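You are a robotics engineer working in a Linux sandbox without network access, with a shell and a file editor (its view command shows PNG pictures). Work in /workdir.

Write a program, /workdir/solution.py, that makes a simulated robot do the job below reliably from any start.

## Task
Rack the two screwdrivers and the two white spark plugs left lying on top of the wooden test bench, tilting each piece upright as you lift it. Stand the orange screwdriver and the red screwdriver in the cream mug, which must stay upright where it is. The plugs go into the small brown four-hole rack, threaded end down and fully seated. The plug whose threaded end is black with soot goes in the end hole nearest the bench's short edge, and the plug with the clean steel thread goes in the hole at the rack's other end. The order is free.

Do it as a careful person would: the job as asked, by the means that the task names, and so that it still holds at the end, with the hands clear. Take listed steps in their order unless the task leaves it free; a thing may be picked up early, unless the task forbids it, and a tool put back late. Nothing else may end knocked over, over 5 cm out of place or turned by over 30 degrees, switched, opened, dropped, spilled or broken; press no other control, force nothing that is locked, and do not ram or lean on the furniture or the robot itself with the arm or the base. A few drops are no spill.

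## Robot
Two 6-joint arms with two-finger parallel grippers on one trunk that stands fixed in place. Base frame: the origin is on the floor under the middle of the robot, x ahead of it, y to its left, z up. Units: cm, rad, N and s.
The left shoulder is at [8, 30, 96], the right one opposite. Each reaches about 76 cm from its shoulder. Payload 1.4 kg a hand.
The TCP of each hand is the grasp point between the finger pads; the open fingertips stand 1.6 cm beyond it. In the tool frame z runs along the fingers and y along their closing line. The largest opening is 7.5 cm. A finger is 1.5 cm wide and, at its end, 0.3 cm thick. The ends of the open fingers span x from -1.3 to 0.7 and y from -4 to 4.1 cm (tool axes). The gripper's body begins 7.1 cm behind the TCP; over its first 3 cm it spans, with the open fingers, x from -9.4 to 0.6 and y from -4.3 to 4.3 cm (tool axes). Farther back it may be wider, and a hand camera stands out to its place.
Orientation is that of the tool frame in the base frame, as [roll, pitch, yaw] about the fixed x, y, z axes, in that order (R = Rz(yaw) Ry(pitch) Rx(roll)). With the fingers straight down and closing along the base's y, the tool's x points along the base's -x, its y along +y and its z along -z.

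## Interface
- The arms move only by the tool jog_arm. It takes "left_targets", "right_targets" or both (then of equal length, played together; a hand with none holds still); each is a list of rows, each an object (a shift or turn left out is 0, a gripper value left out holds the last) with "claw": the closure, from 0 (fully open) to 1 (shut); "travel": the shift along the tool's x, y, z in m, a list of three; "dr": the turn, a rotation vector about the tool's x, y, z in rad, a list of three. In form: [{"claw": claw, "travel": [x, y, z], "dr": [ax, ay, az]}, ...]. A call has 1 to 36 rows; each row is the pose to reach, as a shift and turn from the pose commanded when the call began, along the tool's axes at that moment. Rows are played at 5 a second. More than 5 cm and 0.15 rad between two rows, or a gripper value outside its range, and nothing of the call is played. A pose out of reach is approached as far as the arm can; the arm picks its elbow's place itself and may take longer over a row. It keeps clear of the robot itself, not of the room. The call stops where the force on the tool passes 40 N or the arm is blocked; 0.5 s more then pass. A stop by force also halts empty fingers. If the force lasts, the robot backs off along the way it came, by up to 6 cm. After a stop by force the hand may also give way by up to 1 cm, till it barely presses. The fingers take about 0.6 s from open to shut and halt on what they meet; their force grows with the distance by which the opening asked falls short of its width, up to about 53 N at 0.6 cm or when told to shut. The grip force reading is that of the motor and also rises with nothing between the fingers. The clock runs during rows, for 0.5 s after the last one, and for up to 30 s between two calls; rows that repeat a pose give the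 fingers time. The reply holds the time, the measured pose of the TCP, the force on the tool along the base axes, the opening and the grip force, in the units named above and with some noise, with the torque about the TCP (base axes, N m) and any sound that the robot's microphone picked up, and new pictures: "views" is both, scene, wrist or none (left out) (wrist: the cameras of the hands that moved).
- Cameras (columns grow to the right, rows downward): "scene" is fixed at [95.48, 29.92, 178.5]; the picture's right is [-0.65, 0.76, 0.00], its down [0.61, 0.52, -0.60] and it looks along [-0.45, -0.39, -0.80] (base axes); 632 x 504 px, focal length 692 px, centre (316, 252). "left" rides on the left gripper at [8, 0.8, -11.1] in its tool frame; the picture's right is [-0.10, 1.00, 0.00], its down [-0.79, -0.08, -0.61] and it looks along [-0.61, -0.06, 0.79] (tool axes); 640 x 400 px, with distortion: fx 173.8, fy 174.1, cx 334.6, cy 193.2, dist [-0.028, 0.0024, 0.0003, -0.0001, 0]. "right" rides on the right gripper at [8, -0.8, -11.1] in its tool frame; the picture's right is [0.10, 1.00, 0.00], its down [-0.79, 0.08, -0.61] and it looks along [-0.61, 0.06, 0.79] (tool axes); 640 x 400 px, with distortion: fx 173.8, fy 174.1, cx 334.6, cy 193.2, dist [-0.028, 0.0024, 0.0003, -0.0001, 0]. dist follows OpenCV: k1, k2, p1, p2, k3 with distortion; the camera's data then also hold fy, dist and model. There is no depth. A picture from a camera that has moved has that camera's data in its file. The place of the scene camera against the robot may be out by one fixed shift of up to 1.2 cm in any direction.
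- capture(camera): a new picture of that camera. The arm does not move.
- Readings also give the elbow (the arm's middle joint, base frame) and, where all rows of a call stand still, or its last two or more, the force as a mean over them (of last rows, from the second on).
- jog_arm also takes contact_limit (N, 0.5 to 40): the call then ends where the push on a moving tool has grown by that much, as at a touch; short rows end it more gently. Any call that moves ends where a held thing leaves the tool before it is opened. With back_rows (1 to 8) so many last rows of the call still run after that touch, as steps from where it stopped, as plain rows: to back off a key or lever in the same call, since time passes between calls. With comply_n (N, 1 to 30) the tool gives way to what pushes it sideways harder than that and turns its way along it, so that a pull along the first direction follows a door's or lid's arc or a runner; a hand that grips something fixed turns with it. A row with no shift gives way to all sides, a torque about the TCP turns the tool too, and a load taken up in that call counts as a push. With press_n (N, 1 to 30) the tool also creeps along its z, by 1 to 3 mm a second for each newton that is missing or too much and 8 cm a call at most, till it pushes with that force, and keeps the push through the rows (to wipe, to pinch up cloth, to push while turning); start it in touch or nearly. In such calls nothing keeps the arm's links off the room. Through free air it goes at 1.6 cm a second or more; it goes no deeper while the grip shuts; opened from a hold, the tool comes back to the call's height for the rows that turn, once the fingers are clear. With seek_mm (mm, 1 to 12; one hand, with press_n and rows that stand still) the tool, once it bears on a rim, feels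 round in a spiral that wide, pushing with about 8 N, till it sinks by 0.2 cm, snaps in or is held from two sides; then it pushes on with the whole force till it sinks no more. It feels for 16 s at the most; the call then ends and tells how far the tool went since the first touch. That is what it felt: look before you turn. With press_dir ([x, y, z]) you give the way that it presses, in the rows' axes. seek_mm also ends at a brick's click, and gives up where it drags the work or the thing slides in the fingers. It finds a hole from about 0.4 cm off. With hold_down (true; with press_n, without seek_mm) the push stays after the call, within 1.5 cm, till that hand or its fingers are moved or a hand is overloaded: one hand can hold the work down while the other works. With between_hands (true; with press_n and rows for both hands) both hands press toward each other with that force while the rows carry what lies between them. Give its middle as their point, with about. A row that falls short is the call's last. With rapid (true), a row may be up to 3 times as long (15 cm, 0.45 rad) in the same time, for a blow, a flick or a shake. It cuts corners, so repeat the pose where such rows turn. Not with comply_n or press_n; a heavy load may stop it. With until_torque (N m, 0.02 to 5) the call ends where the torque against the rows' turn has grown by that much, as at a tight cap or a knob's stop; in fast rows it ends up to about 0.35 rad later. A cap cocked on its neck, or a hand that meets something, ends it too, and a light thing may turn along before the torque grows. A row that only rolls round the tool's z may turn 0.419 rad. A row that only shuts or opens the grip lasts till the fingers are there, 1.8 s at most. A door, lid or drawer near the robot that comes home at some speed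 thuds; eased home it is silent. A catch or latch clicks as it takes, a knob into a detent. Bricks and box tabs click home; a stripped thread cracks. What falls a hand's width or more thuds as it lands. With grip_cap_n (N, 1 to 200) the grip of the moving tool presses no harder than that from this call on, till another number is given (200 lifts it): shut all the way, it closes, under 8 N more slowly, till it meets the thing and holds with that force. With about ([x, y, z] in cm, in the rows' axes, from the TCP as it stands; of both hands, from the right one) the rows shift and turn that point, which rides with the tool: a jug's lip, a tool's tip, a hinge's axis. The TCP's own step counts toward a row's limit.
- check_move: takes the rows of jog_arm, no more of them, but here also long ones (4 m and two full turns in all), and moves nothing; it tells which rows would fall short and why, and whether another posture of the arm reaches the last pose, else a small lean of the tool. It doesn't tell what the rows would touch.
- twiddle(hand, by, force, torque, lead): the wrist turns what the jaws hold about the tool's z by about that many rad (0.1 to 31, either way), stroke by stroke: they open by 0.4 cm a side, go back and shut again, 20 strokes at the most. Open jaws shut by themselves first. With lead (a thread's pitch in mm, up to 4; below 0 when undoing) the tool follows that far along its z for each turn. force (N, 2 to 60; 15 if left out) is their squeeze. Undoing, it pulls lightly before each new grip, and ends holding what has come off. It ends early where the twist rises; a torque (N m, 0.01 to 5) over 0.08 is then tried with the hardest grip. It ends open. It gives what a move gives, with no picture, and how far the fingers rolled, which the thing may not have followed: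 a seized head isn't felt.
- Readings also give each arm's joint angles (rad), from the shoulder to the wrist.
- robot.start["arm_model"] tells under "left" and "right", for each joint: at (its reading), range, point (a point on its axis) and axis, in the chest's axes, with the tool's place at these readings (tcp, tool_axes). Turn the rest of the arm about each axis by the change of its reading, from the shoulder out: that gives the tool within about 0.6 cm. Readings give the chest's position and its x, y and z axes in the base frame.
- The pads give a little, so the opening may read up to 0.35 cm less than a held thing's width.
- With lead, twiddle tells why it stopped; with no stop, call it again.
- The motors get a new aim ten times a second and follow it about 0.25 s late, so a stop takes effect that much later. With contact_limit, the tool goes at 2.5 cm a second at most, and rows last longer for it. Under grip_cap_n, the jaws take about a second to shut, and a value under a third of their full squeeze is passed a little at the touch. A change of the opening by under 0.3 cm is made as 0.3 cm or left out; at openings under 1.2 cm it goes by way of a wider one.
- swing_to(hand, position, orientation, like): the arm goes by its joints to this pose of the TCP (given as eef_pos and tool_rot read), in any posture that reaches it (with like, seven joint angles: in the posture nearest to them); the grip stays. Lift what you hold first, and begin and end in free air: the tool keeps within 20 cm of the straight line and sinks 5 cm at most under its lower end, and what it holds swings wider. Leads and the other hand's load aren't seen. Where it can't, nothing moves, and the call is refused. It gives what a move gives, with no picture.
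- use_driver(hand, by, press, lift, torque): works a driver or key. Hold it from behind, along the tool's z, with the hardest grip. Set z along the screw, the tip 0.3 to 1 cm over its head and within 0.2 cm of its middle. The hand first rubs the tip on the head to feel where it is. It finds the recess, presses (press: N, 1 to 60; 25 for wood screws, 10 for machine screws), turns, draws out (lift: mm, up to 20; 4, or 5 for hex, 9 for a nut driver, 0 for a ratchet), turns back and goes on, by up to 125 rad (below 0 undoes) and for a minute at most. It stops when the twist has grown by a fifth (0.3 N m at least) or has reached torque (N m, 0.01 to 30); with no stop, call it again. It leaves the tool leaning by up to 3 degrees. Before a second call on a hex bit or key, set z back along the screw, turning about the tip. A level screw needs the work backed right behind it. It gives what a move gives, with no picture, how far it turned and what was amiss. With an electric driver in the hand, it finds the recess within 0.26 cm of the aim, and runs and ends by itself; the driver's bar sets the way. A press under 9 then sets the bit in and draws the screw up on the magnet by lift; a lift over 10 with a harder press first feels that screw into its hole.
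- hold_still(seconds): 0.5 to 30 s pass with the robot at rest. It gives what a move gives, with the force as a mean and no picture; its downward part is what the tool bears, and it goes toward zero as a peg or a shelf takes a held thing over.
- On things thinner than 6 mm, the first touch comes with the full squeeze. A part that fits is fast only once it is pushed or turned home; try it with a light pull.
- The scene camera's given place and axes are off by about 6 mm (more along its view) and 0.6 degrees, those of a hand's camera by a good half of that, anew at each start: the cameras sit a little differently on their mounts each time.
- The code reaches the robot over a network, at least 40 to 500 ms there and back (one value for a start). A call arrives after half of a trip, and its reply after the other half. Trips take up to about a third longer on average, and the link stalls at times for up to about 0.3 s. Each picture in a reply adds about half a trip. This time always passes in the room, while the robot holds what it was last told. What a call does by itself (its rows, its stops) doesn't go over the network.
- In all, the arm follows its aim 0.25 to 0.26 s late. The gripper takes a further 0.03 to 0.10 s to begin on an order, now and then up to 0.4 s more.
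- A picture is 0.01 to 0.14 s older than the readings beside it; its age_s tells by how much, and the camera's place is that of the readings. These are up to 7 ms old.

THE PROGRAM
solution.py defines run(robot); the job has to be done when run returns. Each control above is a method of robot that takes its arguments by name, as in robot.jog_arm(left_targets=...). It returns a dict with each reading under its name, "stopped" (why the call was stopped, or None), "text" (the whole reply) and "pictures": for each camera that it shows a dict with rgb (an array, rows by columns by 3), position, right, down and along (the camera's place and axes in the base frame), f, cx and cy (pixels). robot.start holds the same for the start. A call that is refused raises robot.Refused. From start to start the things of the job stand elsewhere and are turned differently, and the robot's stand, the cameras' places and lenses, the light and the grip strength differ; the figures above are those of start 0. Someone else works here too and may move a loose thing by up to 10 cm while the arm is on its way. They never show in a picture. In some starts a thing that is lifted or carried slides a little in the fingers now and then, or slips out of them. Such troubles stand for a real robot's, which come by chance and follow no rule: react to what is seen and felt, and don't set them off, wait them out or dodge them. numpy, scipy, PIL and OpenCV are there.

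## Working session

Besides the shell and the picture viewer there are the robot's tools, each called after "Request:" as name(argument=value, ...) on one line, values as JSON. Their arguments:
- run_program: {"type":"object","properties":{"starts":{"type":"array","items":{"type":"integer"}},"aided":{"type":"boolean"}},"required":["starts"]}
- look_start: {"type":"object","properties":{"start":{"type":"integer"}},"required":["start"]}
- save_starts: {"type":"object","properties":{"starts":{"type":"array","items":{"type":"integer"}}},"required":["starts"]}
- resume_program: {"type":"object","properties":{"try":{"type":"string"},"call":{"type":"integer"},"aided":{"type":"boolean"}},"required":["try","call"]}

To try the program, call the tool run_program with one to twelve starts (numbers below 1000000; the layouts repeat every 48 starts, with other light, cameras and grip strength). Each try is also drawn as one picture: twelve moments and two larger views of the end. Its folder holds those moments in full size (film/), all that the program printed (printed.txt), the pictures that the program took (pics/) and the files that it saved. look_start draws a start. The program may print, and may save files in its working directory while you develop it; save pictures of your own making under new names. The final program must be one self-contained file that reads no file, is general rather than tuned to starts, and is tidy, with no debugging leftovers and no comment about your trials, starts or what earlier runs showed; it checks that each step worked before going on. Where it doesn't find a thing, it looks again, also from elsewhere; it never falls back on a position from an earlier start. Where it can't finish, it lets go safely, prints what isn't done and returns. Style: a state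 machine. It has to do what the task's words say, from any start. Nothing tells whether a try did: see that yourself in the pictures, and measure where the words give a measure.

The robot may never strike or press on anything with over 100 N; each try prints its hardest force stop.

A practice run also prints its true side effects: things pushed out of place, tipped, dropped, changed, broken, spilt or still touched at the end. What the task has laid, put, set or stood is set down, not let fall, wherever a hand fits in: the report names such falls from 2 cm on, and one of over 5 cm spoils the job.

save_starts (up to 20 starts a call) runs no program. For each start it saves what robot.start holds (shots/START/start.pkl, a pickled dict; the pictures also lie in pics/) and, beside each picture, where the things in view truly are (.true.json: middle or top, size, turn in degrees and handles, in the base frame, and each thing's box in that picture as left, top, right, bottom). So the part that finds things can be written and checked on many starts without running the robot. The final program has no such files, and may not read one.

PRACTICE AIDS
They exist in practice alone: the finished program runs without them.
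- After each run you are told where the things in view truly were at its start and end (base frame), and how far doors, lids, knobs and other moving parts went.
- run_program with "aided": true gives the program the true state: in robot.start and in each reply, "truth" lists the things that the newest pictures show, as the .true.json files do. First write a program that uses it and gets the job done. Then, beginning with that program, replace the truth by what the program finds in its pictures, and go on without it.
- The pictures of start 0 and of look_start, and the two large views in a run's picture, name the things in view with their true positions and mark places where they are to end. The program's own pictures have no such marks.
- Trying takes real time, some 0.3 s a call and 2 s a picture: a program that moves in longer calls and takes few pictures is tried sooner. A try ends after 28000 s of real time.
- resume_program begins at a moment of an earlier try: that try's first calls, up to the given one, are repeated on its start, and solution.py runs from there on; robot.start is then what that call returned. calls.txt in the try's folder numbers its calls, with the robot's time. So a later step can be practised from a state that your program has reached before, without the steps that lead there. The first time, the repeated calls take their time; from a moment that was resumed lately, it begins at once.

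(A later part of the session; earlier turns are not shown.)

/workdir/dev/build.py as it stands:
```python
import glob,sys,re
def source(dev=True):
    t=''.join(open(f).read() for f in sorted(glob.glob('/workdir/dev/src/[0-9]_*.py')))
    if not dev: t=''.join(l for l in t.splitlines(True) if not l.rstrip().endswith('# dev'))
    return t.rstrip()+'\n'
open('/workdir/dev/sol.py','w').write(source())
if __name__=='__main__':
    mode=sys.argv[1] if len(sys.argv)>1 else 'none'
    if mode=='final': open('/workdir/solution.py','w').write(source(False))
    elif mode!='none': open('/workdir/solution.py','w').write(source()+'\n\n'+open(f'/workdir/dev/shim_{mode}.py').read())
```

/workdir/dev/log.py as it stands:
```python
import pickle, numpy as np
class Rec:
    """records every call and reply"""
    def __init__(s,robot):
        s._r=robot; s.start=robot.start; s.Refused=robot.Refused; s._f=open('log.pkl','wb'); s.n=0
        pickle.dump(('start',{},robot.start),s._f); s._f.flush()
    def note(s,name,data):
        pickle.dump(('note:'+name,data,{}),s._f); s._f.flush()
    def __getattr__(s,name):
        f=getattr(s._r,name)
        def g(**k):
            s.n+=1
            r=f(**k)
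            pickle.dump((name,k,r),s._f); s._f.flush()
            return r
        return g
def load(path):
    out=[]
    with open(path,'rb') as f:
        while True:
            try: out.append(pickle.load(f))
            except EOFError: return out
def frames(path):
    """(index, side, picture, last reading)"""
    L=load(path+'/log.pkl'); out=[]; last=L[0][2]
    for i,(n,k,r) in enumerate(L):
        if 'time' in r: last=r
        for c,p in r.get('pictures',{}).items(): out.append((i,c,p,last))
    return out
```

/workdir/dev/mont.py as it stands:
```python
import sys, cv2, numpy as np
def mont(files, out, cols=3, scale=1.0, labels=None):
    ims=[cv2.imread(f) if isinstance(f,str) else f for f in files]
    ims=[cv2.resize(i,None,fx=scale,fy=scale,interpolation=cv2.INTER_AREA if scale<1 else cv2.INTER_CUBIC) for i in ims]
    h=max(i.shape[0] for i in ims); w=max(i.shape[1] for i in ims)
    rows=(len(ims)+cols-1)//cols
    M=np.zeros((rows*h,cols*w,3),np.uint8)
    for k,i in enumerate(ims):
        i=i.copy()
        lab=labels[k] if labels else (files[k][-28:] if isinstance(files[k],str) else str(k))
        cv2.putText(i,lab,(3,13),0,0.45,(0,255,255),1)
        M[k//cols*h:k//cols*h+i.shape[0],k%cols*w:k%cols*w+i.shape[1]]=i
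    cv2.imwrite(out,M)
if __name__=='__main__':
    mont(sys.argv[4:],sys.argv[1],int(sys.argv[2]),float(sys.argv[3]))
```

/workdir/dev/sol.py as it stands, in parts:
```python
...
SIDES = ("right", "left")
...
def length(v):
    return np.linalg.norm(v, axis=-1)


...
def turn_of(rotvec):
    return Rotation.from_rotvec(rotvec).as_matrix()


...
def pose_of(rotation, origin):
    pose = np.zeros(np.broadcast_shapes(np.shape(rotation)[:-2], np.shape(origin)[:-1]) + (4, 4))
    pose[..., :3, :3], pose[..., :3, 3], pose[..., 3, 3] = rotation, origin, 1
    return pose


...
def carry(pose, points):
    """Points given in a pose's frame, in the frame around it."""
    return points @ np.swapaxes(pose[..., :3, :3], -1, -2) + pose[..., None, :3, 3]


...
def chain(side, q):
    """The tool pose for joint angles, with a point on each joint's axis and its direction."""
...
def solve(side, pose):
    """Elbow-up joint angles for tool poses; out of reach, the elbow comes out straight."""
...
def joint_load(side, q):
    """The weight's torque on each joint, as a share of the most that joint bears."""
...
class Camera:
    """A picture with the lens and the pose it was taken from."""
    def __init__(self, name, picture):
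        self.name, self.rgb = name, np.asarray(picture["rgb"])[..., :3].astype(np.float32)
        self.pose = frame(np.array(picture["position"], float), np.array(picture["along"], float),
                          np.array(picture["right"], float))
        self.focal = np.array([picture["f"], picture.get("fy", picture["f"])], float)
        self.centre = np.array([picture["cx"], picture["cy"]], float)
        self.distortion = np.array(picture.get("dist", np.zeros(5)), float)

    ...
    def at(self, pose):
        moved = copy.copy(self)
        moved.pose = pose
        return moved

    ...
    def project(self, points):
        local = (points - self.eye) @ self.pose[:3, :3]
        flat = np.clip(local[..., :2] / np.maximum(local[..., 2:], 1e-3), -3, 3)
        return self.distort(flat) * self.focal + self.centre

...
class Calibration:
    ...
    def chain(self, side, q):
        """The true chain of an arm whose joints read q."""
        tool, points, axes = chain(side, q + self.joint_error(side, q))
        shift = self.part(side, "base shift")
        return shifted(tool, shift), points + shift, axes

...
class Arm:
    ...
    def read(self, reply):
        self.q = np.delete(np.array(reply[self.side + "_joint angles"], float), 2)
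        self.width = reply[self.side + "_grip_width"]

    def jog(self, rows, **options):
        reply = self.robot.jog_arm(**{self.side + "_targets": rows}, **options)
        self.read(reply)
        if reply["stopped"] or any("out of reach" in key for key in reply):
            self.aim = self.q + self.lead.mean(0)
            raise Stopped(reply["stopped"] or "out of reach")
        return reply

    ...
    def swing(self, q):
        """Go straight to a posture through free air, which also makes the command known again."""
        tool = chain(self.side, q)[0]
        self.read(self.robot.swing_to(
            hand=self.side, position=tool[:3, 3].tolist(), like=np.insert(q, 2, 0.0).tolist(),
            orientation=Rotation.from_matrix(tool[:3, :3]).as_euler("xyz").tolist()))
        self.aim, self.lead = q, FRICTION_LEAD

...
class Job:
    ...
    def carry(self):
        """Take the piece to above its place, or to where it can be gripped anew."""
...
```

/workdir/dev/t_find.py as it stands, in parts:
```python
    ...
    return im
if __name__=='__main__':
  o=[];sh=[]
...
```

```bash
cd /workdir/runs/006_start0; ls; grep -vE "^[0-9]+ (0|1|2|rack|mug|cpu|shades|bench) " notes.txt | cut -c1-150 | head -230
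```

```text
calls.txt
film
film.png
log.pkl
notes.txt
pics
printed.txt
snap
solution.py
0 STATE survey None right
28 STATE look None right
29 STATE choose None right
29 grasp red screwdriver right 0.87 [ 0.98 -0.14  0.14] [-0.87  0.12 13.06] 5.20
29 STATE approach red screwdriver right
34 STATE grip red screwdriver right
36 settle [ 0.03 -0.16  0.16]
37 settle [-0.03 -0.17  0.13]
38 settle [-0.02 -0.09  0.11]
39 width 2.86
40 STATE carry red screwdriver right
40 setdown True 0.08 [ 78.17 -14.46  87.3 ] [-0.03  0.15  0.99]
41 STATE align red screwdriver right
42 held 0.59 [-0.22 -0.02  0.39] [-0.08  2.16 -0.  ]
42 off [-0.72 -0.34  3.13]
43 settle [0.3  0.26 0.93]
44 settle [ 0.06 -0.13 -0.01]
45 held 0.81 [ 0.44  0.33 -0.04] [ 0.95 -1.6   0.  ]
45 off [ 0.19  0.58 -0.1 ]
46 settle [0.28 0.25 0.71]
47 settle [ 0.06 -0.13 -0.01]
48 held 0.76 [ 0.15  0.   -0.34] [-0.1  -0.02 -0.  ]
48 off [ 0.09  0.14 -0.27]
48 STATE lower red screwdriver right
50 held 0.83 [-0.53 -0.09  0.07] [-0.4   1.91 -0.  ]
50 short [-0.44 -0.46 -0.26]
50 STATE release red screwdriver right
54 STATE look red screwdriver right
57 STATE choose red screwdriver right
57 grasp red screwdriver right 4.80 [ 0.34 -0.93  0.14] [-0.17  0.47 13.06] 5.20
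57 STATE approach red screwdriver right
60 STATE choose red screwdriver right
60 grasp orange screwdriver right 10.19 [ 0.91 -0.   -0.41] [-0.51  0.   12.18] 5.20
60 STATE approach orange screwdriver right
63 STATE choose orange screwdriver right
63 grasp orange screwdriver right 6.82 [0.95 0.27 0.14] [-1.08 -0.31 13.06] 4.30
63 STATE approach orange screwdriver right
68 STATE grip orange screwdriver right
70 settle [-0.06  0.18 -0.14]
71 settle [ 0.    0.   -0.02]
72 width 2.55
73 STATE carry orange screwdriver right
73 setdown True 1.91 [ 77.05 -14.35  87.3 ] [-0.   -0.16  0.99]
74 STATE align orange screwdriver right
75 held 0.82 [ 0.35 -0.17  0.01] [-0.84  0.23  0.  ]
75 off [ 0.01 -0.51  2.54]
76 settle [0.2  0.16 0.41]
77 held 0.78 [-0.03  0.06  0.02] [0.2  0.22 0.  ]
77 off [-0.25 -0.1  -0.37]
77 STATE lower orange screwdriver right
79 held 1.08 [ 0.24  0.05 -0.34] [ 0.21 -0.92 -0.  ]
79 short [ 0.22 -0.1  -0.4 ]
79 STATE release orange screwdriver right
83 STATE look orange screwdriver right
86 STATE choose orange screwdriver right
86 grasp clean plug right 1.55 [ 0.89  0.13 -0.44] [-1.17 -0.16  5.87] 3.80
86 STATE approach clean plug right
91 STATE grip clean plug right
92 settle [ 0.08 -0.05 -0.26]
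93 settle [ 0.09 -0.05  0.03]
94 width 1.16
95 STATE carry clean plug right
95 setdown True 0.00 [63.74  6.83 87.2 ] [0. 0. 1.]
97 STATE align clean plug right
98 held 0.67 [-0.98 -0.05  0.35] [ 0.08  9.58 -0.  ]
98 off [-0.91 -0.67  3.08]
99 settle [-0.11  0.36  1.4 ]
100 settle [0.03 0.24 1.23]
101 settle [-0.07 -0.08  0.21]
103 held 0.72 [-0.49 -0.13 -0.04] [-0.6   8.98 -0.  ]
103 off [-0.28 -0.41  0.11]
104 settle [0.14 0.22 0.5 ]
105 settle [-0.1   0.05 -0.16]
106 settle [-0.05  0.   -0.1 ]
107 held 0.66 [-0.92 -0.11  0.73] [-0.58  7.54  0.  ]
107 STATE carry clean plug right
107 setdown False 9.00 [ 43.   -19.5   87.14] [-0. -1.  0.]
109 STATE align clean plug right
110 held 0.39 [-0.25  0.1   0.32] [ 0.79  3.03 -0.  ]
110 off [-0.25 -0.09  1.92]
111 settle [-0.42 -0.09 -0.09]
112 held 0.61 [ 1.11  0.25 -0.4 ] [ 0.98 -7.49  0.  ]
112 off [ 0.76  0.4  -1.02]
113 settle [-0.16  0.16 -0.2 ]
114 held 0.63 [0.31 0.07 0.01] [ 0.12 -1.99 -0.  ]
114 off [ 0.25 -0.15 -0.1 ]
114 STATE lower clean plug right
116 held 0.58 [ 0.12 -0.02 -0.  ] [ 0.01 -0.39 -0.  ]
116 short [0.23 0.17 0.13]
116 STATE release clean plug right
120 STATE look clean plug right
123 STATE choose clean plug right
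123 grasp clean plug right 0.00 [ 0.9  -0.   -0.44] [-0.9  -0.    5.87] 3.80
123 STATE approach clean plug right
128 STATE grip clean plug right
129 settle [-0.17  0.06 -0.05]
130 settle [-0.07 -0.02 -0.06]
131 width 1.16
132 STATE carry clean plug right
132 setdown True 0.00 [63.83  6.88 87.2 ] [0. 0. 1.]
133 STATE recover clean plug right
135 STATE look clean plug right
138 STATE choose clean plug right
138 grasp clean plug right 9.00 [0.81 0.   0.59] [-0.7   0.    2.67] 3.80
138 STATE approach clean plug right
143 STATE grip clean plug right
144 settle [ 0.01 -0.04 -0.11]
145 width 2.24
146 STATE carry clean plug right
146 setdown False 9.00 [ 41.71 -19.67  87.14] [ 0.26 -0.97  0.  ]
148 STATE align clean plug right
149 held 1.02 [-0.12 -0.03 -0.09] [-0.49  0.95  0.  ]
149 off [0.04 0.12 1.42]
150 settle [ 0.24 -0.03  0.35]
151 held 1.08 [-0.29 -0.03  0.06] [-0.36  2.16  0.  ]
151 off [-0.24 -0.05 -0.04]
151 STATE lower clean plug right
153 held 0.92 [ 0.05 -0.03 -0.05] [-0.59  0.2   0.  ]
153 short [0.09 0.1  0.19]
153 STATE release clean plug right
157 STATE look clean plug right
160 STATE choose clean plug right
160 grasp clean plug right 0.00 [ 0.9   0.   -0.44] [-0.9   0.    5.87] 3.80
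160 STATE approach clean plug right
165 STATE grip clean plug right
166 settle [ 0.04  0.01 -0.03]
167 width 1.16
168 STATE carry clean plug right
168 setdown True 0.00 [63.82  6.88 87.2 ] [0. 0. 1.]
169 STATE recover clean plug right
171 STATE look clean plug right
174 STATE choose clean plug right
174 grasp clean plug right 0.00 [ 0.9  -0.   -0.44] [-0.9   0.    5.87] 3.80
174 STATE approach clean plug right
179 STATE grip clean plug right
180 settle [-0.01  0.03 -0.05]
181 width 1.19
182 STATE carry clean plug right
182 setdown True 0.00 [63.82  6.88 87.2 ] [0. 0. 1.]
184 STATE align clean plug right
185 held 0.66 [-0.94  0.02  0.44] [ 0.32 11.48 -0.  ]
185 off [-1.01 -0.28  2.94]
186 settle [0.14 0.07 0.5 ]
187 settle [-0.04  0.12  0.09]
188 settle [-0.07  0.07  0.15]
190 held 0.66 [-0.71 -0.1   0.59] [-0.7  10.76 -0.  ]
190 STATE carry clean plug right
190 setdown False 9.00 [ 46.79 -29.33  87.14] [-0.26  0.97  0.  ]
191 STATE align clean plug right
192 held 0.43 [ 0.61  0.06 -0.39] [ 0.22 -3.84  0.  ]
192 off [0.02 0.24 2.15]
193 settle [-0.3  -0.15  0.43]
194 settle [-0.23 -0.18 -0.25]
195 held 0.60 [ 1.26  0.07 -0.29] [  0.24 -11.27   0.  ]
195 off [ 0.25 -0.09 -1.01]
196 settle [-0.14 -0.09  0.16]
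197 held 0.81 [ 0.96  0.06 -0.06] [  0.21 -10.71   0.  ]
197 STATE carry clean plug right
197 setdown True 0.05 [63.76  6.83 87.2 ] [0. 0. 1.]
198 STATE align clean plug right
199 held 0.49 [-0.05 -0.04 -0.  ] [ 0.23 -0.42  0.  ]
199 off [ 0.29 -0.19  3.01]
200 settle [0.13 0.21 0.11]
201 settle [-0.2   0.05 -0.37]
202 settle [0.11 0.24 0.63]
204 held 0.67 [-1.66 -0.08  0.34] [-0.13 14.93 -0.  ]
204 STATE carry clean plug right
204 setdown False 9.00 [ 40.5  -22.    87.14] [-0. -1.  0.]
206 STATE align clean plug right
207 held 0.62 [0.71 0.08 0.13] [ 0.18 -4.98 -0.  ]
207 off [ 0.35 -0.29  1.07]
208 settle [0.17 0.23 0.29]
209 held 0.58 [ 0.04 -0.01 -0.1 ] [-0.16 -1.19  0.  ]
209 off [-0.16 -0.11 -0.27]
209 STATE lower clean plug right
211 held 0.62 [ 0.34 -0.05 -0.19] [-0.3  -2.01 -0.  ]
211 short [0.4  0.15 0.05]
211 STATE release clean plug right
215 STATE look clean plug right
218 STATE choose clean plug right
218 grasp clean plug right 0.00 [ 0.9   0.   -0.44] [-0.9  -0.    5.87] 3.80
218 STATE approach clean plug right
223 STATE grip clean plug right
224 settle [-0.13  0.06 -0.05]
225 width 1.19
226 STATE recover clean plug right
228 STATE look clean plug right
231 STATE choose clean plug right
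231 grasp clean plug right 0.00 [ 0.9  -0.   -0.44] [-0.9   0.    5.87] 3.80
231 STATE approach clean plug right
236 STATE grip clean plug right
237 settle [-0.1   0.08 -0.12]
238 width 1.16
239 STATE recover clean plug right
241 STATE look clean plug right
244 STATE choose clean plug right
244 grasp clean plug right 0.00 [ 0.9   0.   -0.44] [-0.9   0.    5.87] 3.80
244 STATE approach clean plug right
249 STATE grip clean plug right
250 settle [-0.12  0.05  0.01]
251 width 1.16
252 STATE carry clean plug right
252 setdown True 0.00 [63.82  6.88 87.2 ] [0. 0. 1.]
253 STATE align clean plug right
254 held 0.63 [-0.86 -0.03  0.13] [-0.06  9.92 -0.  ]
254 off [-1.17  0.11  2.98]
255 settle [0.08 0.17 1.07]
256 settle [ 0.09 -0.    0.19]
257 settle [0.05 0.14 0.29]
259 held 0.62 [-0.93  0.02  0.13] [ 0.23 11.76  0.  ]
259 STATE carry clean plug right
259 setdown False 9.00 [ 46.79 -22.17  87.14] [-0.26 -0.97  0.  ]
261 STATE align clean plug right
262 held 0.69 [ 0.97 -0.03  0.29] [-0.61 -7.46  0.  ]
262 off [-0.06 -0.14  1.02]
263 settle [-0.21  0.18  0.16]
264 held 0.63 [0.21 0.02 0.05] [-0.29 -3.6  -0.  ]
264 off [ 0.2  -0.18 -0.29]
264 STATE lower clean plug right
266 held 0.60 [-0.02  0.01 -0.01] [ 0.15 -0.04 -0.  ]
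266 short [ 0.19 -0.01  0.26]
266 STATE release clean plug right
270 STATE look clean plug right
273 STATE choose clean plug right
273 grasp sooty plug right 0.00 [ 0.9  -0.   -0.44] [-0.9   0.    5.87] 3.80
273 STATE approach sooty plug right
278 STATE grip sooty plug right
279 settle [ 0.06 -0.01 -0.02]
280 width 1.16
281 STATE carry sooty plug right
```

View /workdir/runs/006_start0/film.png

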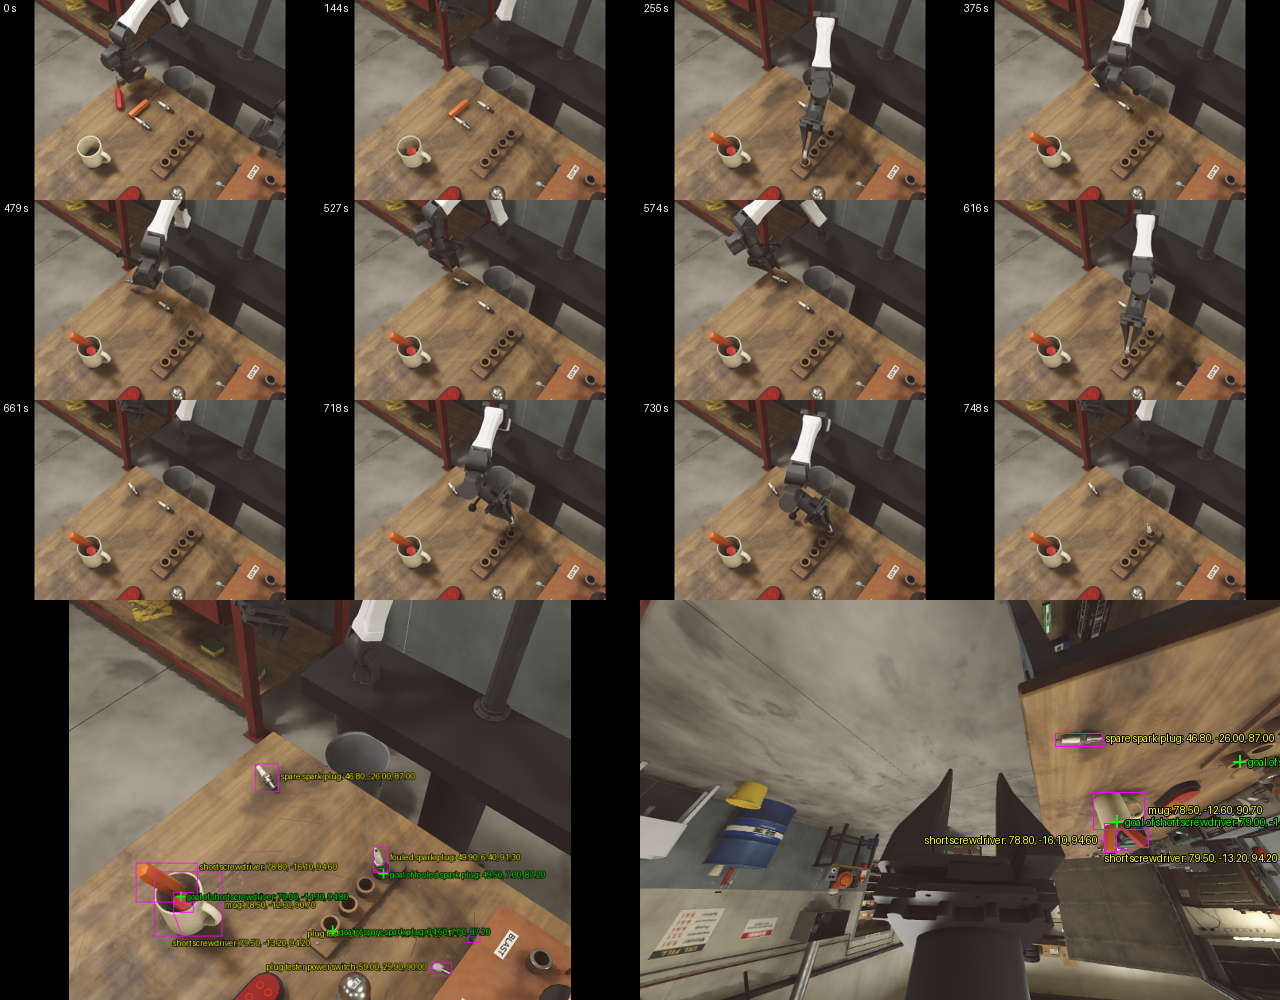

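```bash
cd /workdir/dev; cat > an.py <<'E'
import sys,glob,os,cv2,numpy as np,pickle
sys.path.insert(0,'/workdir/dev')
import build
from sol import *
from log import load
from mont import mont
np.set_printoptions(suppress=True,linewidth=200,precision=2,legacy='1.25')
def rundir(r): return sorted(glob.glob('/workdir/runs/*%s'%r))[-1]
def states(r):
    """call number -> (state note, last reply)"""
    L=load(rundir(r)+'/log.pkl'); n=0; out={}; calls={}
    for name,a,rep in L[1:]:
        if name=='note:state': out[n]=(a,last)
        elif not name.startswith('note'): n+=1; last=rep; calls[n]=(name,a,rep)
    return out,calls
def cams(st,rep):
    return [Camera(n,rep['pictures'][n]).at(p) for n,p,_ in st['views'] if n in rep.get('pictures',{})]
def crops(r,ns,piece=None,size=240,span=14,raw=False):
    S,_=states(r); ims=[];lab=[]
    for n in ns:
        st,rep=S[n]; name=piece or st['held']; pose=[p for k,p,_ in st['pieces'] if k.startswith(name)][0]
        mid=carry(pose,np.array([[0,0,4. if 'screw' not in [k for k,_,_ in st['pieces'] if k.startswith(name)][0] else 9.]]))[0]
        for c in cams(st,rep):
            px=c.project(mid); half=span/2*c.focal[0]/((mid-c.eye)@c.pose[:3,2])
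            if raw: im=np.ascontiguousarray(c.rgb[...,::-1].astype(np.uint8)); k=1
            else: im=cv2.imread(rundir(r)+'/snap/%03d_%s.jpg'%(n,c.name)); k=2
            U,V=np.meshgrid(np.linspace(-half,half,size),np.linspace(-half,half,size))
            ims.append(cv2.remap(im,((np.dstack([U,V])+px)*k+(k-1)/2).astype(np.float32),None,cv2.INTER_CUBIC)); lab.append('%d %s'%(n,c.name))
    return ims,lab
def vs_truth(r,ns=None,key='plug'):
    S,_=states(r)
    for n,(st,rep) in S.items():
        if ns and n not in ns: continue
        T=rep.get('truth',[])
        for k,p,pl in st['pieces']:
            if p is None or (st['held']!=k and not ns) or key not in k: continue
            c=carry(p,np.array([[0,0,4.1 if 'plug' in k else 8.5]]))[0]
            t=[t for t in T if 'centre' in t and ({'cle':'spare','soo':'fouled'}.get(k[:3],'screwdriver')) in t['name']]
            if t:
                t=min(t,key=lambda t:length(np.array(t['centre'])-c)); print(n,k[:6],'mine',c,'tilt %.0f'%np.degrees(np.arccos(p[2,2])),'| true-mine',np.array(t['centre'])-c,'tilt',t.get('tilt'),'size',t['size'],t.get('foot_top_z'))
E
python - <<'E'
from an import *
vs_truth('006_start0')
ims,lab=crops('006_start0',[98,103,107,110,185,190]); mont(ims,'m1.png',6,1,lab)
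E
grep -vE "^[0-9]+ (0|1|2|rack|mug|cpu|shades|bench) " ../runs/006_start0/notes.txt | cut -c1-150 | tail -22
```

```text
98 clean  mine [63.39  6.38 98.34] tilt 8 | true-mine [ 1.11  0.42 -0.04] tilt 3 size [2.4, 2.0, 8.2] [94.1, 102.4]
103 clean  mine [63.93  6.76 95.13] tilt 9 | true-mine [0.97 0.34 0.07] tilt 10 size [2.4, 2.0, 8.2] [90.9, 99.4]
107 clean  mine [63.34  6.63 95.84] tilt 7 | true-mine [ 1.36  0.57 -0.54] tilt 19 size [2.4, 2.0, 8.2] [91.0, 99.6]
110 clean  mine [ 42.78 -23.69  93.57] tilt 90 | true-mine [ 1.22  0.69 -0.77] tilt 68 size [2.4, 2.0, 8.2] [90.2, 95.5]
112 clean  mine [ 43.66 -23.17  91.15] tilt 83 | true-mine [ 1.04  0.27 -0.15] tilt 68 size [2.4, 2.0, 8.2] [88.3, 93.7]
114 clean  mine [ 43.25 -23.75  91.68] tilt 88 | true-mine [1.05 0.35 0.02] tilt 75 size [2.4, 2.0, 8.2] [89.5, 94.0]
116 clean  mine [ 43.21 -23.43  87.29] tilt 90 | true-mine [0.99 0.33 0.21] tilt 79 size [2.4, 2.0, 8.2] [85.4, 89.5]
149 clean  mine [ 42.82 -23.51  92.94] tilt 92 | true-mine [ 1.08  0.01 -0.14] tilt 91 size [2.4, 2.0, 8.2] [91.2, 94.3]
151 clean  mine [ 42.54 -23.68  91.41] tilt 93 | true-mine [ 1.06 -0.02 -0.31] tilt 89 size [2.4, 2.0, 8.2] [89.5, 92.7]
153 clean  mine [ 42.88 -23.52  87.32] tilt 90 | true-mine [ 1.02 -0.08 -0.22] tilt 87 size [2.4, 2.0, 8.2] [85.4, 88.8]
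185 clean  mine [63.47  6.87 98.07] tilt 10 | true-mine [ 1.03  0.23 -0.17] tilt 4 size [2.4, 2.0, 8.2] [93.8, 102.1]
190 clean  mine [63.74  6.73 95.26] tilt 12 | true-mine [ 0.96  0.27 -0.66] tilt 12 size [2.4, 2.0, 8.2] [90.2, 98.9]
192 clean  mine [ 45.75 -25.13  93.81] tilt 90 | true-mine [ 1.15 -0.27 -0.31] tilt 61 size [2.4, 2.0, 8.2] [90.2, 96.8]
195 clean  mine [ 46.   -25.54  91.44] tilt 79 | true-mine [1.1  0.04 0.16] tilt 61 size [2.4, 2.0, 8.2] [88.3, 94.9]
197 clean  mine [ 45.86 -25.55  91.36] tilt 79 | true-mine [1.04 0.15 0.34] tilt 72 size [2.4, 2.0, 8.2] [89.0, 94.5]
199 clean  mine [63.82  6.53 98.06] tilt 2 | true-mine [ 0.58 -0.13  0.04] tilt 8 size [2.4, 2.0, 8.2] [93.8, 102.4]
204 clean  mine [63.38  6.13 95.39] tilt 15 | true-mine [ 0.92  0.37 -0.19] tilt 6 size [2.4, 2.0, 8.2] [91.0, 99.5]
207 clean  mine [ 40.83 -26.37  93.14] tilt 84 | true-mine [1.07 0.37 0.06] tilt 67 size [2.4, 2.0, 8.2] [90.2, 96.2]
209 clean  mine [ 40.35 -26.21  91.48] tilt 88 | true-mine [1.05 0.31 0.12] tilt 73 size [2.4, 2.0, 8.2] [88.9, 94.2]
211 clean  mine [ 40.92 -25.95  87.36] tilt 88 | true-mine [1.08 0.05 0.34] tilt 76 size [2.4, 2.0, 8.2] [85.2, 90.2]
254 clean  mine [63.18  7.19 98.14] tilt 8 | true-mine [1.02 0.31 0.06] tilt 2 size [2.4, 2.0, 8.2] [94.1, 102.4]
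259 clean  mine [63.65  6.97 95.03] tilt 12 | true-mine [1.15 0.33 0.07] tilt 10 size [2.4, 2.0, 8.2] [90.8, 99.4]
262 clean  mine [ 45.71 -26.24  93.17] tilt 83 | true-mine [1.09 0.34 0.13] tilt 66 size [2.4, 2.0, 8.2] [90.2, 96.3]
264 clean  mine [ 45.95 -26.31  91.62] tilt 86 | true-mine [1.05 0.41 0.08] tilt 73 size [2.4, 2.0, 8.2] [89.0, 94.4]
266 clean  mine [ 45.91 -26.14  87.38] tilt 90 | true-mine [1.09 0.34 0.12] tilt 79 size [2.4, 2.0, 8.2] [85.2, 89.8]
284 sooty  mine [48.31  6.9  97.51] tilt 10 | true-mine [ 1.19  0.1  -0.21] tilt 5 size [2.4, 2.0, 8.2] [93.1, 101.5]
288 sooty  mine [48.68  6.84 94.97] tilt 9 | true-mine [ 1.32  0.16 -0.07] tilt 15 size [2.4, 2.0, 8.2] [90.6, 99.1]
291 sooty  mine [ 45.95 -12.1   92.46] tilt 74 | true-mine [1.05 0.   0.44] tilt 61 size [2.4, 2.0, 8.2] [90.0, 95.9]
293 sooty  mine [48.76  7.   97.16] tilt 2 | true-mine [ 0.94 -0.5   0.04] tilt 12 size [2.4, 2.0, 8.2] [93.0, 101.5]
298 sooty  mine [48.59  6.96 95.06] tilt 0 | true-mine [ 1.01 -0.46  0.04] tilt 12 size [2.4, 2.0, 8.2] [90.8, 99.4]
300 sooty  mine [48.82  6.32 91.27] tilt 4 | true-mine [0.78 0.18 0.23] tilt 12 size [2.4, 2.0, 8.2] [87.3, 95.8]
287 settle [-0.04  0.05  0.05]
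288 held 0.60 [-0.76 -0.09  0.06] [-0.99  9.27  0.  ]
288 STATE carry sooty plug right
288 setdown False 9.00 [ 49.04 -15.54  87.14] [-0.71  0.71  0.  ]
290 STATE align sooty plug right
291 held 0.81 [2.19 0.13 0.39] [  0.34 -16.55  -0.  ]
291 STATE carry sooty plug right
291 setdown True 4.86 [48.71  6.89 87.2 ] [0. 0. 1.]
292 STATE align sooty plug right
293 held 0.50 [-0.43  0.03  0.02] [ 0.6  -2.08 -0.  ]
293 off [0.26 0.12 2.06]
294 settle [-0.31  0.06 -0.16]
295 settle [-0.07 -0.06 -0.29]
296 settle [-0.14  0.03 -0.18]
298 held 0.48 [-0.69  0.02 -0.01] [ 0.54  0.58 -0.  ]
298 off [-0.1   0.01 -0.06]
298 STATE lower sooty plug right
300 held 0.55 [-0.36  0.   -0.25] [ 0.49 -3.99  0.  ]
300 short [ 0.05 -0.37  0.06]
300 STATE release sooty plug right
304 STATE look sooty plug right
307 STATE choose sooty plug right
```

View /workdir/dev/m1.png

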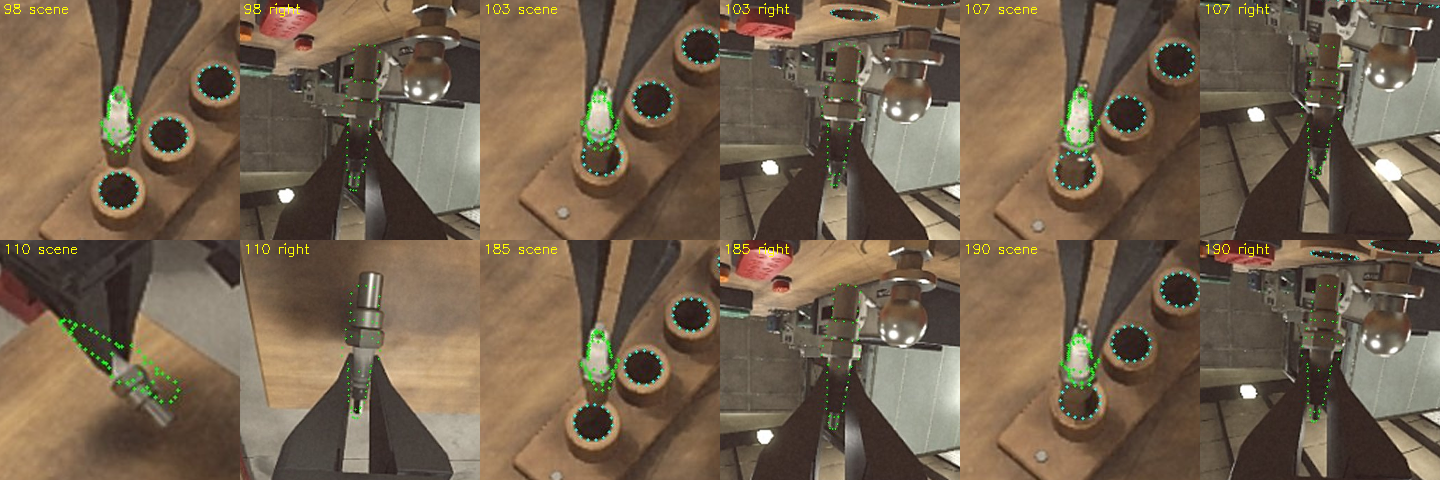

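```bash
cd /workdir/dev; grep -E "^(5[3-9]|6[0-3]) " ../runs/006_start0/notes.txt | grep -vE "^[0-9]+ (2|shades|STATE) " | cut -c1-250; grep " bench " ../runs/006_start0/notes.txt | awk 'NR<40' | cut -c1-90; python - <<'E'
from an import *
vs_truth('006_start0',[54,57,60,63,83,86],'screw')
ims,lab=crops('006_start0',[42,50,54,57,60,83],'red',span=30); mont(ims,'m1.png',6,1,lab)
E
```

```text
54 bench False [0.63 3.87] [ 0.04 -0.02 -0.12] [ 0.08 -0.07  0.01]
54 rack [48.8   6.95 89.85] 0.89
54 mug [ 78.24 -14.68  95.5 ] [0.73 0.20 0.83]
54 1 [[[40.00 -16.50 87.30] 1.27] [[63.90 -17.30 87.30] 0.70] [[63.90 -17.30 87.30] 0.70]]
54 0 [[[77.10 -18.80 87.60] 1.30] [[80.00 -16.30 87.10] 0.52] [[99.80 15.70 87.30] 0.84] [[84.60 -1.20 87.30] 0.69] [[76.20 13.80 87.30] 0.54] [[90.60 22.70 87.30] 0.59]]
54 cpu 37.54 [[ora [ 40.  -16.5  87.3] False] [red [ 77.1 -18.8  87.6] False] [cle [55.8 -6.9 87. ] False] [soo [44.1 -5.  87. ] False]]
57 rack [48.82  6.96 89.89] 0.88
57 mug [ 78.2  -14.67  95.5 ] [0.73 0.83]
57 1 [[[40.10 -16.40 87.30] 1.15] [[64.00 -17.10 87.30] 0.62] [[64.00 -17.10 87.30] 0.62]]
57 0 [[[77.00 -18.50 87.40] 1.38]]
57 cpu 38.31 [[ora [ 40.1 -16.4  87.3] False] [red [ 77.  -18.5  87.4] False] [cle [55.9 -7.  87. ] False] [soo [44.1 -5.  87. ] False]]
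57 grasp red screwdriver right 4.80 [ 0.34 -0.93  0.14] [-0.17  0.47 13.06] 5.20
60 bench False [0.47 2.74] [ 0.04 -0.02 -0.12] [ 0.08 -0.07  0.01]
60 rack [48.83  6.98 89.91] 0.79
60 mug [ 78.21 -14.67  95.5 ] [0.72 0.11 0.82]
60 1 [[[40.30 -16.40 87.30] 1.08] [[64.10 -17.00 87.30] 1.28]]
60 0 [[[77.80 -17.90 86.70] 1.63] [[76.30 -17.90 87.80] 1.24] [[108.90 16.20 87.30] 0.60] [[87.90 4.50 87.30] 0.52]]
60 cpu 40.40 [[ora [ 64.1 -17.   87.3] False] [red [ 77.8 -17.9  86.7] True] [cle [56. -7. 87.] False] [soo [44.1 -5.  87. ] False]]
60 grasp orange screwdriver right 10.19 [ 0.91 -0.   -0.41] [-0.51  0.   12.18] 5.20
63 bench True [0.72 24.68] [0.04 0.04 0.21] [ 0.11  0.16 -0.16]
63 rack [48.7   6.9  89.62] 0.89
63 mug [ 78.19 -14.68  95.5 ] [0.78 0.82 0.91]
63 1 [[[63.90 -17.20 87.30] 0.63] [[40.20 -16.40 87.30] 1.10] [[63.90 -17.20 87.30] 0.53] [[63.90 -17.20 87.30] 0.53] [[63.90 -17.20 87.30] 0.52] [[63.90 -17.20 87.30] 0.52]]
63 0 [[[78.00 -18.40 86.80] 1.44] [[74.20 -14.30 87.10] 0.57] [[79.00 -17.80 86.70] 0.72]]
63 cpu 44.40 [[ora [ 40.2 -16.4  87.3] False] [red [ 78.  -18.4  86.8] True] [cle [55.9 -7.  87. ] False] [soo [44.1 -5.1 87. ] False]]
63 grasp orange screwdriver right 6.82 [0.95 0.27 0.14] [-1.08 -0.31 13.06] 4.30
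16 bench True [0.75 29.04] [ 0.27  4.12 -1.79] [ 0.3  -1.71  0.  ]
16 bench True [0.74 28.15] [-0.19 -0.03  0.1 ] [-0.27 -0.2   0.01]
16 bench True [0.71 27.94] [0.05 0.02 0.24] [-0.22  0.36 -0.13]
16 bench True [0.65 28.37] [-0.07  0.17  0.05] [ 0.08  0.04 -0.12]
16 bench True [0.74 35.24] [-0.13  0.12  0.3 ] [-0.07  0.04  0.08]
28 bench True [0.75 25.82] [0.56 2.71 2.19] [-1.13  0.32  0.11]
28 bench True [0.74 32.84] [0.26 0.26 0.01] [-0.14 -0.12 -0.14]
28 bench True [0.77 33.90] [ 0.18 -0.1  -0.12] [-0.08 -0.22 -0.  ]
28 bench True [0.77 29.17] [ 0.3   0.23 -0.29] [ 0.    0.03 -0.09]
28 bench True [0.79 31.83] [ 0.19  0.01 -0.19] [-0.03  0.03  0.03]
32 bench True [0.67 25.90] [ 0.21  0.07 -0.12] [ 0.12 -0.12 -0.06]
34 bench True [0.70 24.76] [ 0.04 -0.02 -0.12] [ 0.08 -0.07  0.01]
42 bench False [0.70 24.76] [ 0.04 -0.02 -0.12] [ 0.08 -0.07  0.01]
45 bench False [0.70 24.76] [ 0.04 -0.02 -0.12] [ 0.08 -0.07  0.01]
48 bench False [0.70 24.76] [ 0.04 -0.02 -0.12] [ 0.08 -0.07  0.01]
50 bench False [0.58 2.59] [ 0.04 -0.02 -0.12] [ 0.08 -0.07  0.01]
54 bench False [0.63 3.87] [ 0.04 -0.02 -0.12] [ 0.08 -0.07  0.01]
60 bench False [0.47 2.74] [ 0.04 -0.02 -0.12] [ 0.08 -0.07  0.01]
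63 bench True [0.72 24.68] [0.04 0.04 0.21] [ 0.11  0.16 -0.16]
66 bench True [0.69 23.47] [-0.12  0.05  0.03] [-0.08  0.06  0.08]
68 bench True [0.66 20.13] [ 0.   -0.11  0.01] [-0.    0.04 -0.02]
75 bench False [0.66 20.13] [ 0.   -0.11  0.01] [-0.    0.04 -0.02]
77 bench False [0.66 20.13] [ 0.   -0.11  0.01] [-0.    0.04 -0.02]
79 bench False [0.66 20.13] [ 0.   -0.11  0.01] [-0.    0.04 -0.02]
83 bench False [0.66 20.13] [ 0.   -0.11  0.01] [-0.    0.04 -0.02]
89 bench True [0.70 25.72] [ 0.13 -0.11 -0.28] [ 0.11 -0.2   0.1 ]
91 bench True [0.68 26.66] [0.15 0.1  0.13] [ 0.06  0.04 -0.01]
98 bench True [0.50 12.14] [-0.13  0.11  0.24] [ 0.13 -0.03 -0.15]
103 bench True [0.56 11.33] [-0.18  0.21  0.18] [-0.07  0.01 -0.18]
107 bench False [0.33 5.19] [-0.18  0.21  0.18] [-0.07  0.01 -0.18]
110 bench True [0.74 25.25] [-0.07 -0.15  0.08] [ 0.07 -0.03 -0.01]
112 bench True [0.76 24.14] [-0.03 -0.16 -0.11] [ 0.07 -0.11 -0.01]
114 bench True [0.72 24.02] [ 0.05 -0.07  0.02] [0.03 0.01 0.01]
116 bench True [0.78 22.52] [ 0.08 -0.01  0.04] [-0.01  0.05 -0.01]
120 bench True [0.69 24.17] [ 0.04 -0.03 -0.02] [0.02 0.03 0.  ]
126 bench True [0.62 26.68] [ 0.11  0.08 -0.28] [ 0.08 -0.17  0.03]
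128 bench True [0.69 26.53] [-0.08 -0.28 -0.  ] [ 0.01 -0.07  0.03]
141 bench True [0.66 26.87] [-0.11  0.18 -0.27] [-0.06 -0.11  0.08]
143 bench True [0.68 23.45] [-0.08  0.05 -0.02] [-0.01 -0.01  0.06]
54 orange mine [ 48.5  -16.71  87.3 ] tilt 90 | true-mine [1.1  0.21 0.  ] tilt 0 size [3.0, 17.0, 2.6] [86.0, 88.6]
54 red sc mine [ 78.64 -14.25  94.6 ] tilt 35 | true-mine [ 0.86  1.05 -0.4 ] tilt 60 size [3.0, 17.0, 2.6] [86.1, 102.2]
57 orange mine [ 48.57 -16.66  87.3 ] tilt 90 | true-mine [1.03 0.16 0.  ] tilt 0 size [3.0, 17.0, 2.6] [86.0, 88.6]
57 red sc mine [ 78.6  -14.06  94.49] tilt 33 | true-mine [ 0.9   0.86 -0.29] tilt 60 size [3.0, 17.0, 2.6] [86.1, 102.2]
60 orange mine [ 55.64 -16.83  87.3 ] tilt 90 | true-mine [-6.04  0.33  0.  ] tilt 0 size [3.0, 17.0, 2.6] [86.0, 88.6]
60 red sc mine [ 78.92 -13.72  94.05] tilt 30 | true-mine [0.58 0.52 0.15] tilt 60 size [3.0, 17.0, 2.6] [86.1, 102.2]
63 orange mine [ 48.66 -16.66  87.3 ] tilt 90 | true-mine [0.94 0.16 0.  ] tilt 0 size [3.0, 17.0, 2.6] [86.0, 88.6]
63 red sc mine [ 78.92 -13.94  93.96] tilt 32 | true-mine [0.58 0.74 0.24] tilt 60 size [3.0, 17.0, 2.6] [86.1, 102.2]
83 orange mine [ 77.93 -16.59  94.38] tilt 23 | true-mine [0.87 0.49 0.22] tilt 69 size [3.0, 17.0, 2.6] [86.1, 103.1]
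83 red sc mine [ 78.87 -13.62  93.95] tilt 29 | true-mine [0.63 0.42 0.25] tilt 60 size [3.0, 17.0, 2.6] [86.1, 102.2]
86 orange mine [ 77.95 -16.7   94.35] tilt 21 | true-mine [0.85 0.6  0.25] tilt 69 size [3.0, 17.0, 2.6] [86.1, 103.1]
86 red sc mine [ 78.85 -13.58  93.93] tilt 29 | true-mine [0.65 0.38 0.27] tilt 60 size [3.0, 17.0, 2.6] [86.1, 102.2]
```

View /workdir/dev/m1.png

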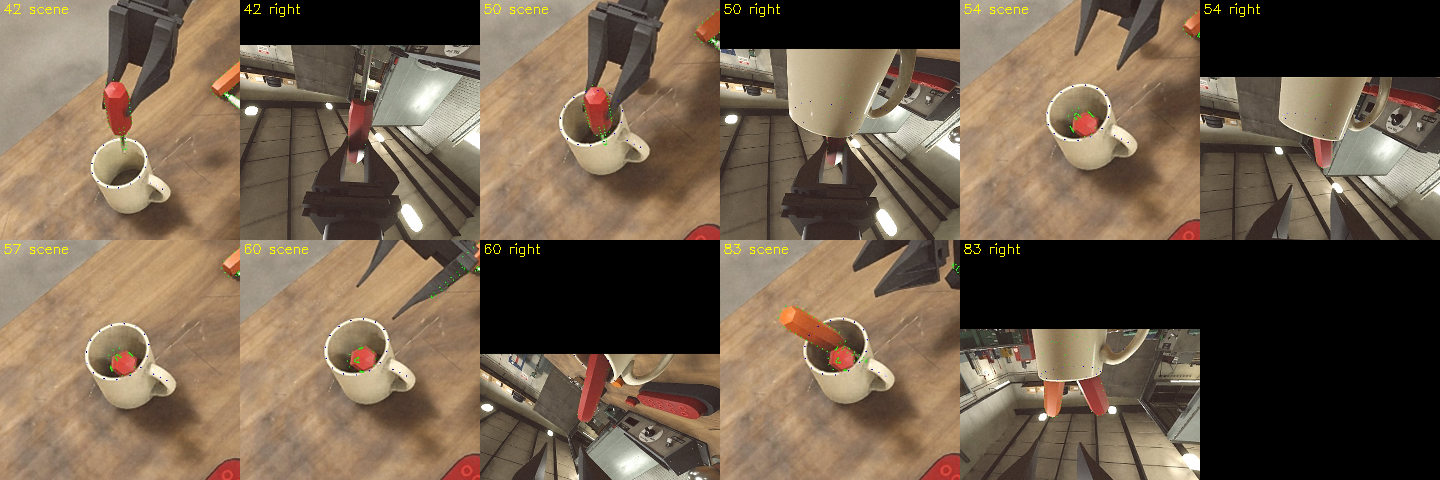

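```bash
cd /workdir/dev; cat > t_lead.py <<'E'
from an import *
def leads(r):
    _,C=states(r); cmd={}; out=[]; prev={}
    for n,(name,a,rep) in C.items():
        for side in SIDES:
            if side+'_joint angles' not in rep: continue
            q=np.delete(rep[side+'_joint angles'],2)
            if name=='swing_to' and a['hand']==side: cmd[side]=pose_of(Rotation.from_euler('xyz',a['orientation']).as_matrix(),np.array(a['position']))
            elif name=='jog_arm' and side+'_targets' in a and side in cmd:
                rows=a[side+'_targets']
                if rep['stopped']: cmd[side]=chain(side,q)[0]
                elif 'dr' in rows[-1]:
                    A=solve(side,np.array([cmd[side]@pose_of(turn_of(x['dr']),100*np.array(x['travel'])) for x in rows]))
                    a0=solve(side,cmd[side]); cmd[side]=cmd[side]@pose_of(turn_of(rows[-1]['dr']),100*np.array(rows[-1]['travel']))
                    out.append((n,side,q,A[-1]-q,A[-2]-(A[-3] if len(A)>2 else a0),q-prev[side],rep[side+'_grip_width']))
            prev[side]=q
    return out
if __name__=='__main__':
    import matplotlib; matplotlib.use('Agg'); import matplotlib.pyplot as plt
    O=sum([leads(r) for r in sys.argv[1:]],[]); fig,ax=plt.subplots(2,6,figsize=(16,7))
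    for j in range(6):
        L=np.array([joint_load(o[1],o[2])[j] for o in O]); D=np.array([o[3][j] for o in O]); V=np.array([o[4][j] for o in O]); M=np.array([o[5][j] for o in O]); k=np.abs(M)>0.004
        ax[0,j].scatter(L[k] if j else V[k],D[k]*1e3,c=np.where(V[k]>0,'r','b'),s=10); ax[1,j].scatter(V[k]*1e3,D[k]*1e3,c=L[k],s=10); ax[0,j].grid(); ax[1,j].grid()
    plt.tight_layout(); plt.savefig('m1.png',dpi=90)
E
python t_lead.py 006_start0
```

```text
Traceback (most recent call last):
  File "/workdir/dev/t_lead.py", line 19, in <module>
    import matplotlib; matplotlib.use('Agg'); import matplotlib.pyplot as plt
    ^^^^^^^^^^^^^^^^^
ModuleNotFoundError: No module named 'matplotlib'
```

```bash
cd /workdir/dev; python - <<'E'
t=open('t_lead.py').read()
t=t[:t.index("if __name__")]+'''def scatter(x,y,col,name,size=280):
    im=np.full((size,size,3),255,np.uint8); lo=np.array([x.min(),y.min()]); hi=np.array([x.max(),y.max()]); f=lambda p:tuple(((np.array(p)-lo)/(hi-lo+1e-9)*[size-20,20-size]+[10,size-10]).astype(int).tolist())
    cv2.line(im,f((lo[0],0)),f((hi[0],0)),(180,180,180)); cv2.line(im,f((0,lo[1])),f((0,hi[1])),(180,180,180))
    for a,b,c in zip(x,y,col): cv2.circle(im,f((a,b)),2,(0,0,255) if c else (255,0,0),-1)
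    cv2.putText(im,'%s x %.2f..%.2f y %.0f..%.0f'%(name,lo[0],hi[0],lo[1],hi[1]),(2,size-2),0,0.4,(0,0,0)); return im
if __name__=='__main__':
    O=sum([leads(r) for r in sys.argv[1:]],[]); A=[];B=[]
    for j in range(5):
        L=np.array([joint_load(o[1],o[2])[j] for o in O]); D=np.array([o[3][j] for o in O])*1e3; V=np.array([o[4][j] for o in O]); M=np.array([o[5][j] for o in O]); k=np.abs(M)>0.004
        A.append(scatter(L[k],D[k],V[k]>0,'J%d load'%(j+1))); B.append(scatter(np.clip(V[k],-.06,.06),D[k],V[k]>0,'J%d step'%(j+1)))
    mont(A+B,'m1.png',5,1,['']*10)
'''
open('t_lead.py','w').write(t)
E
python t_lead.py 006_start0
```

```text
(no output)
```

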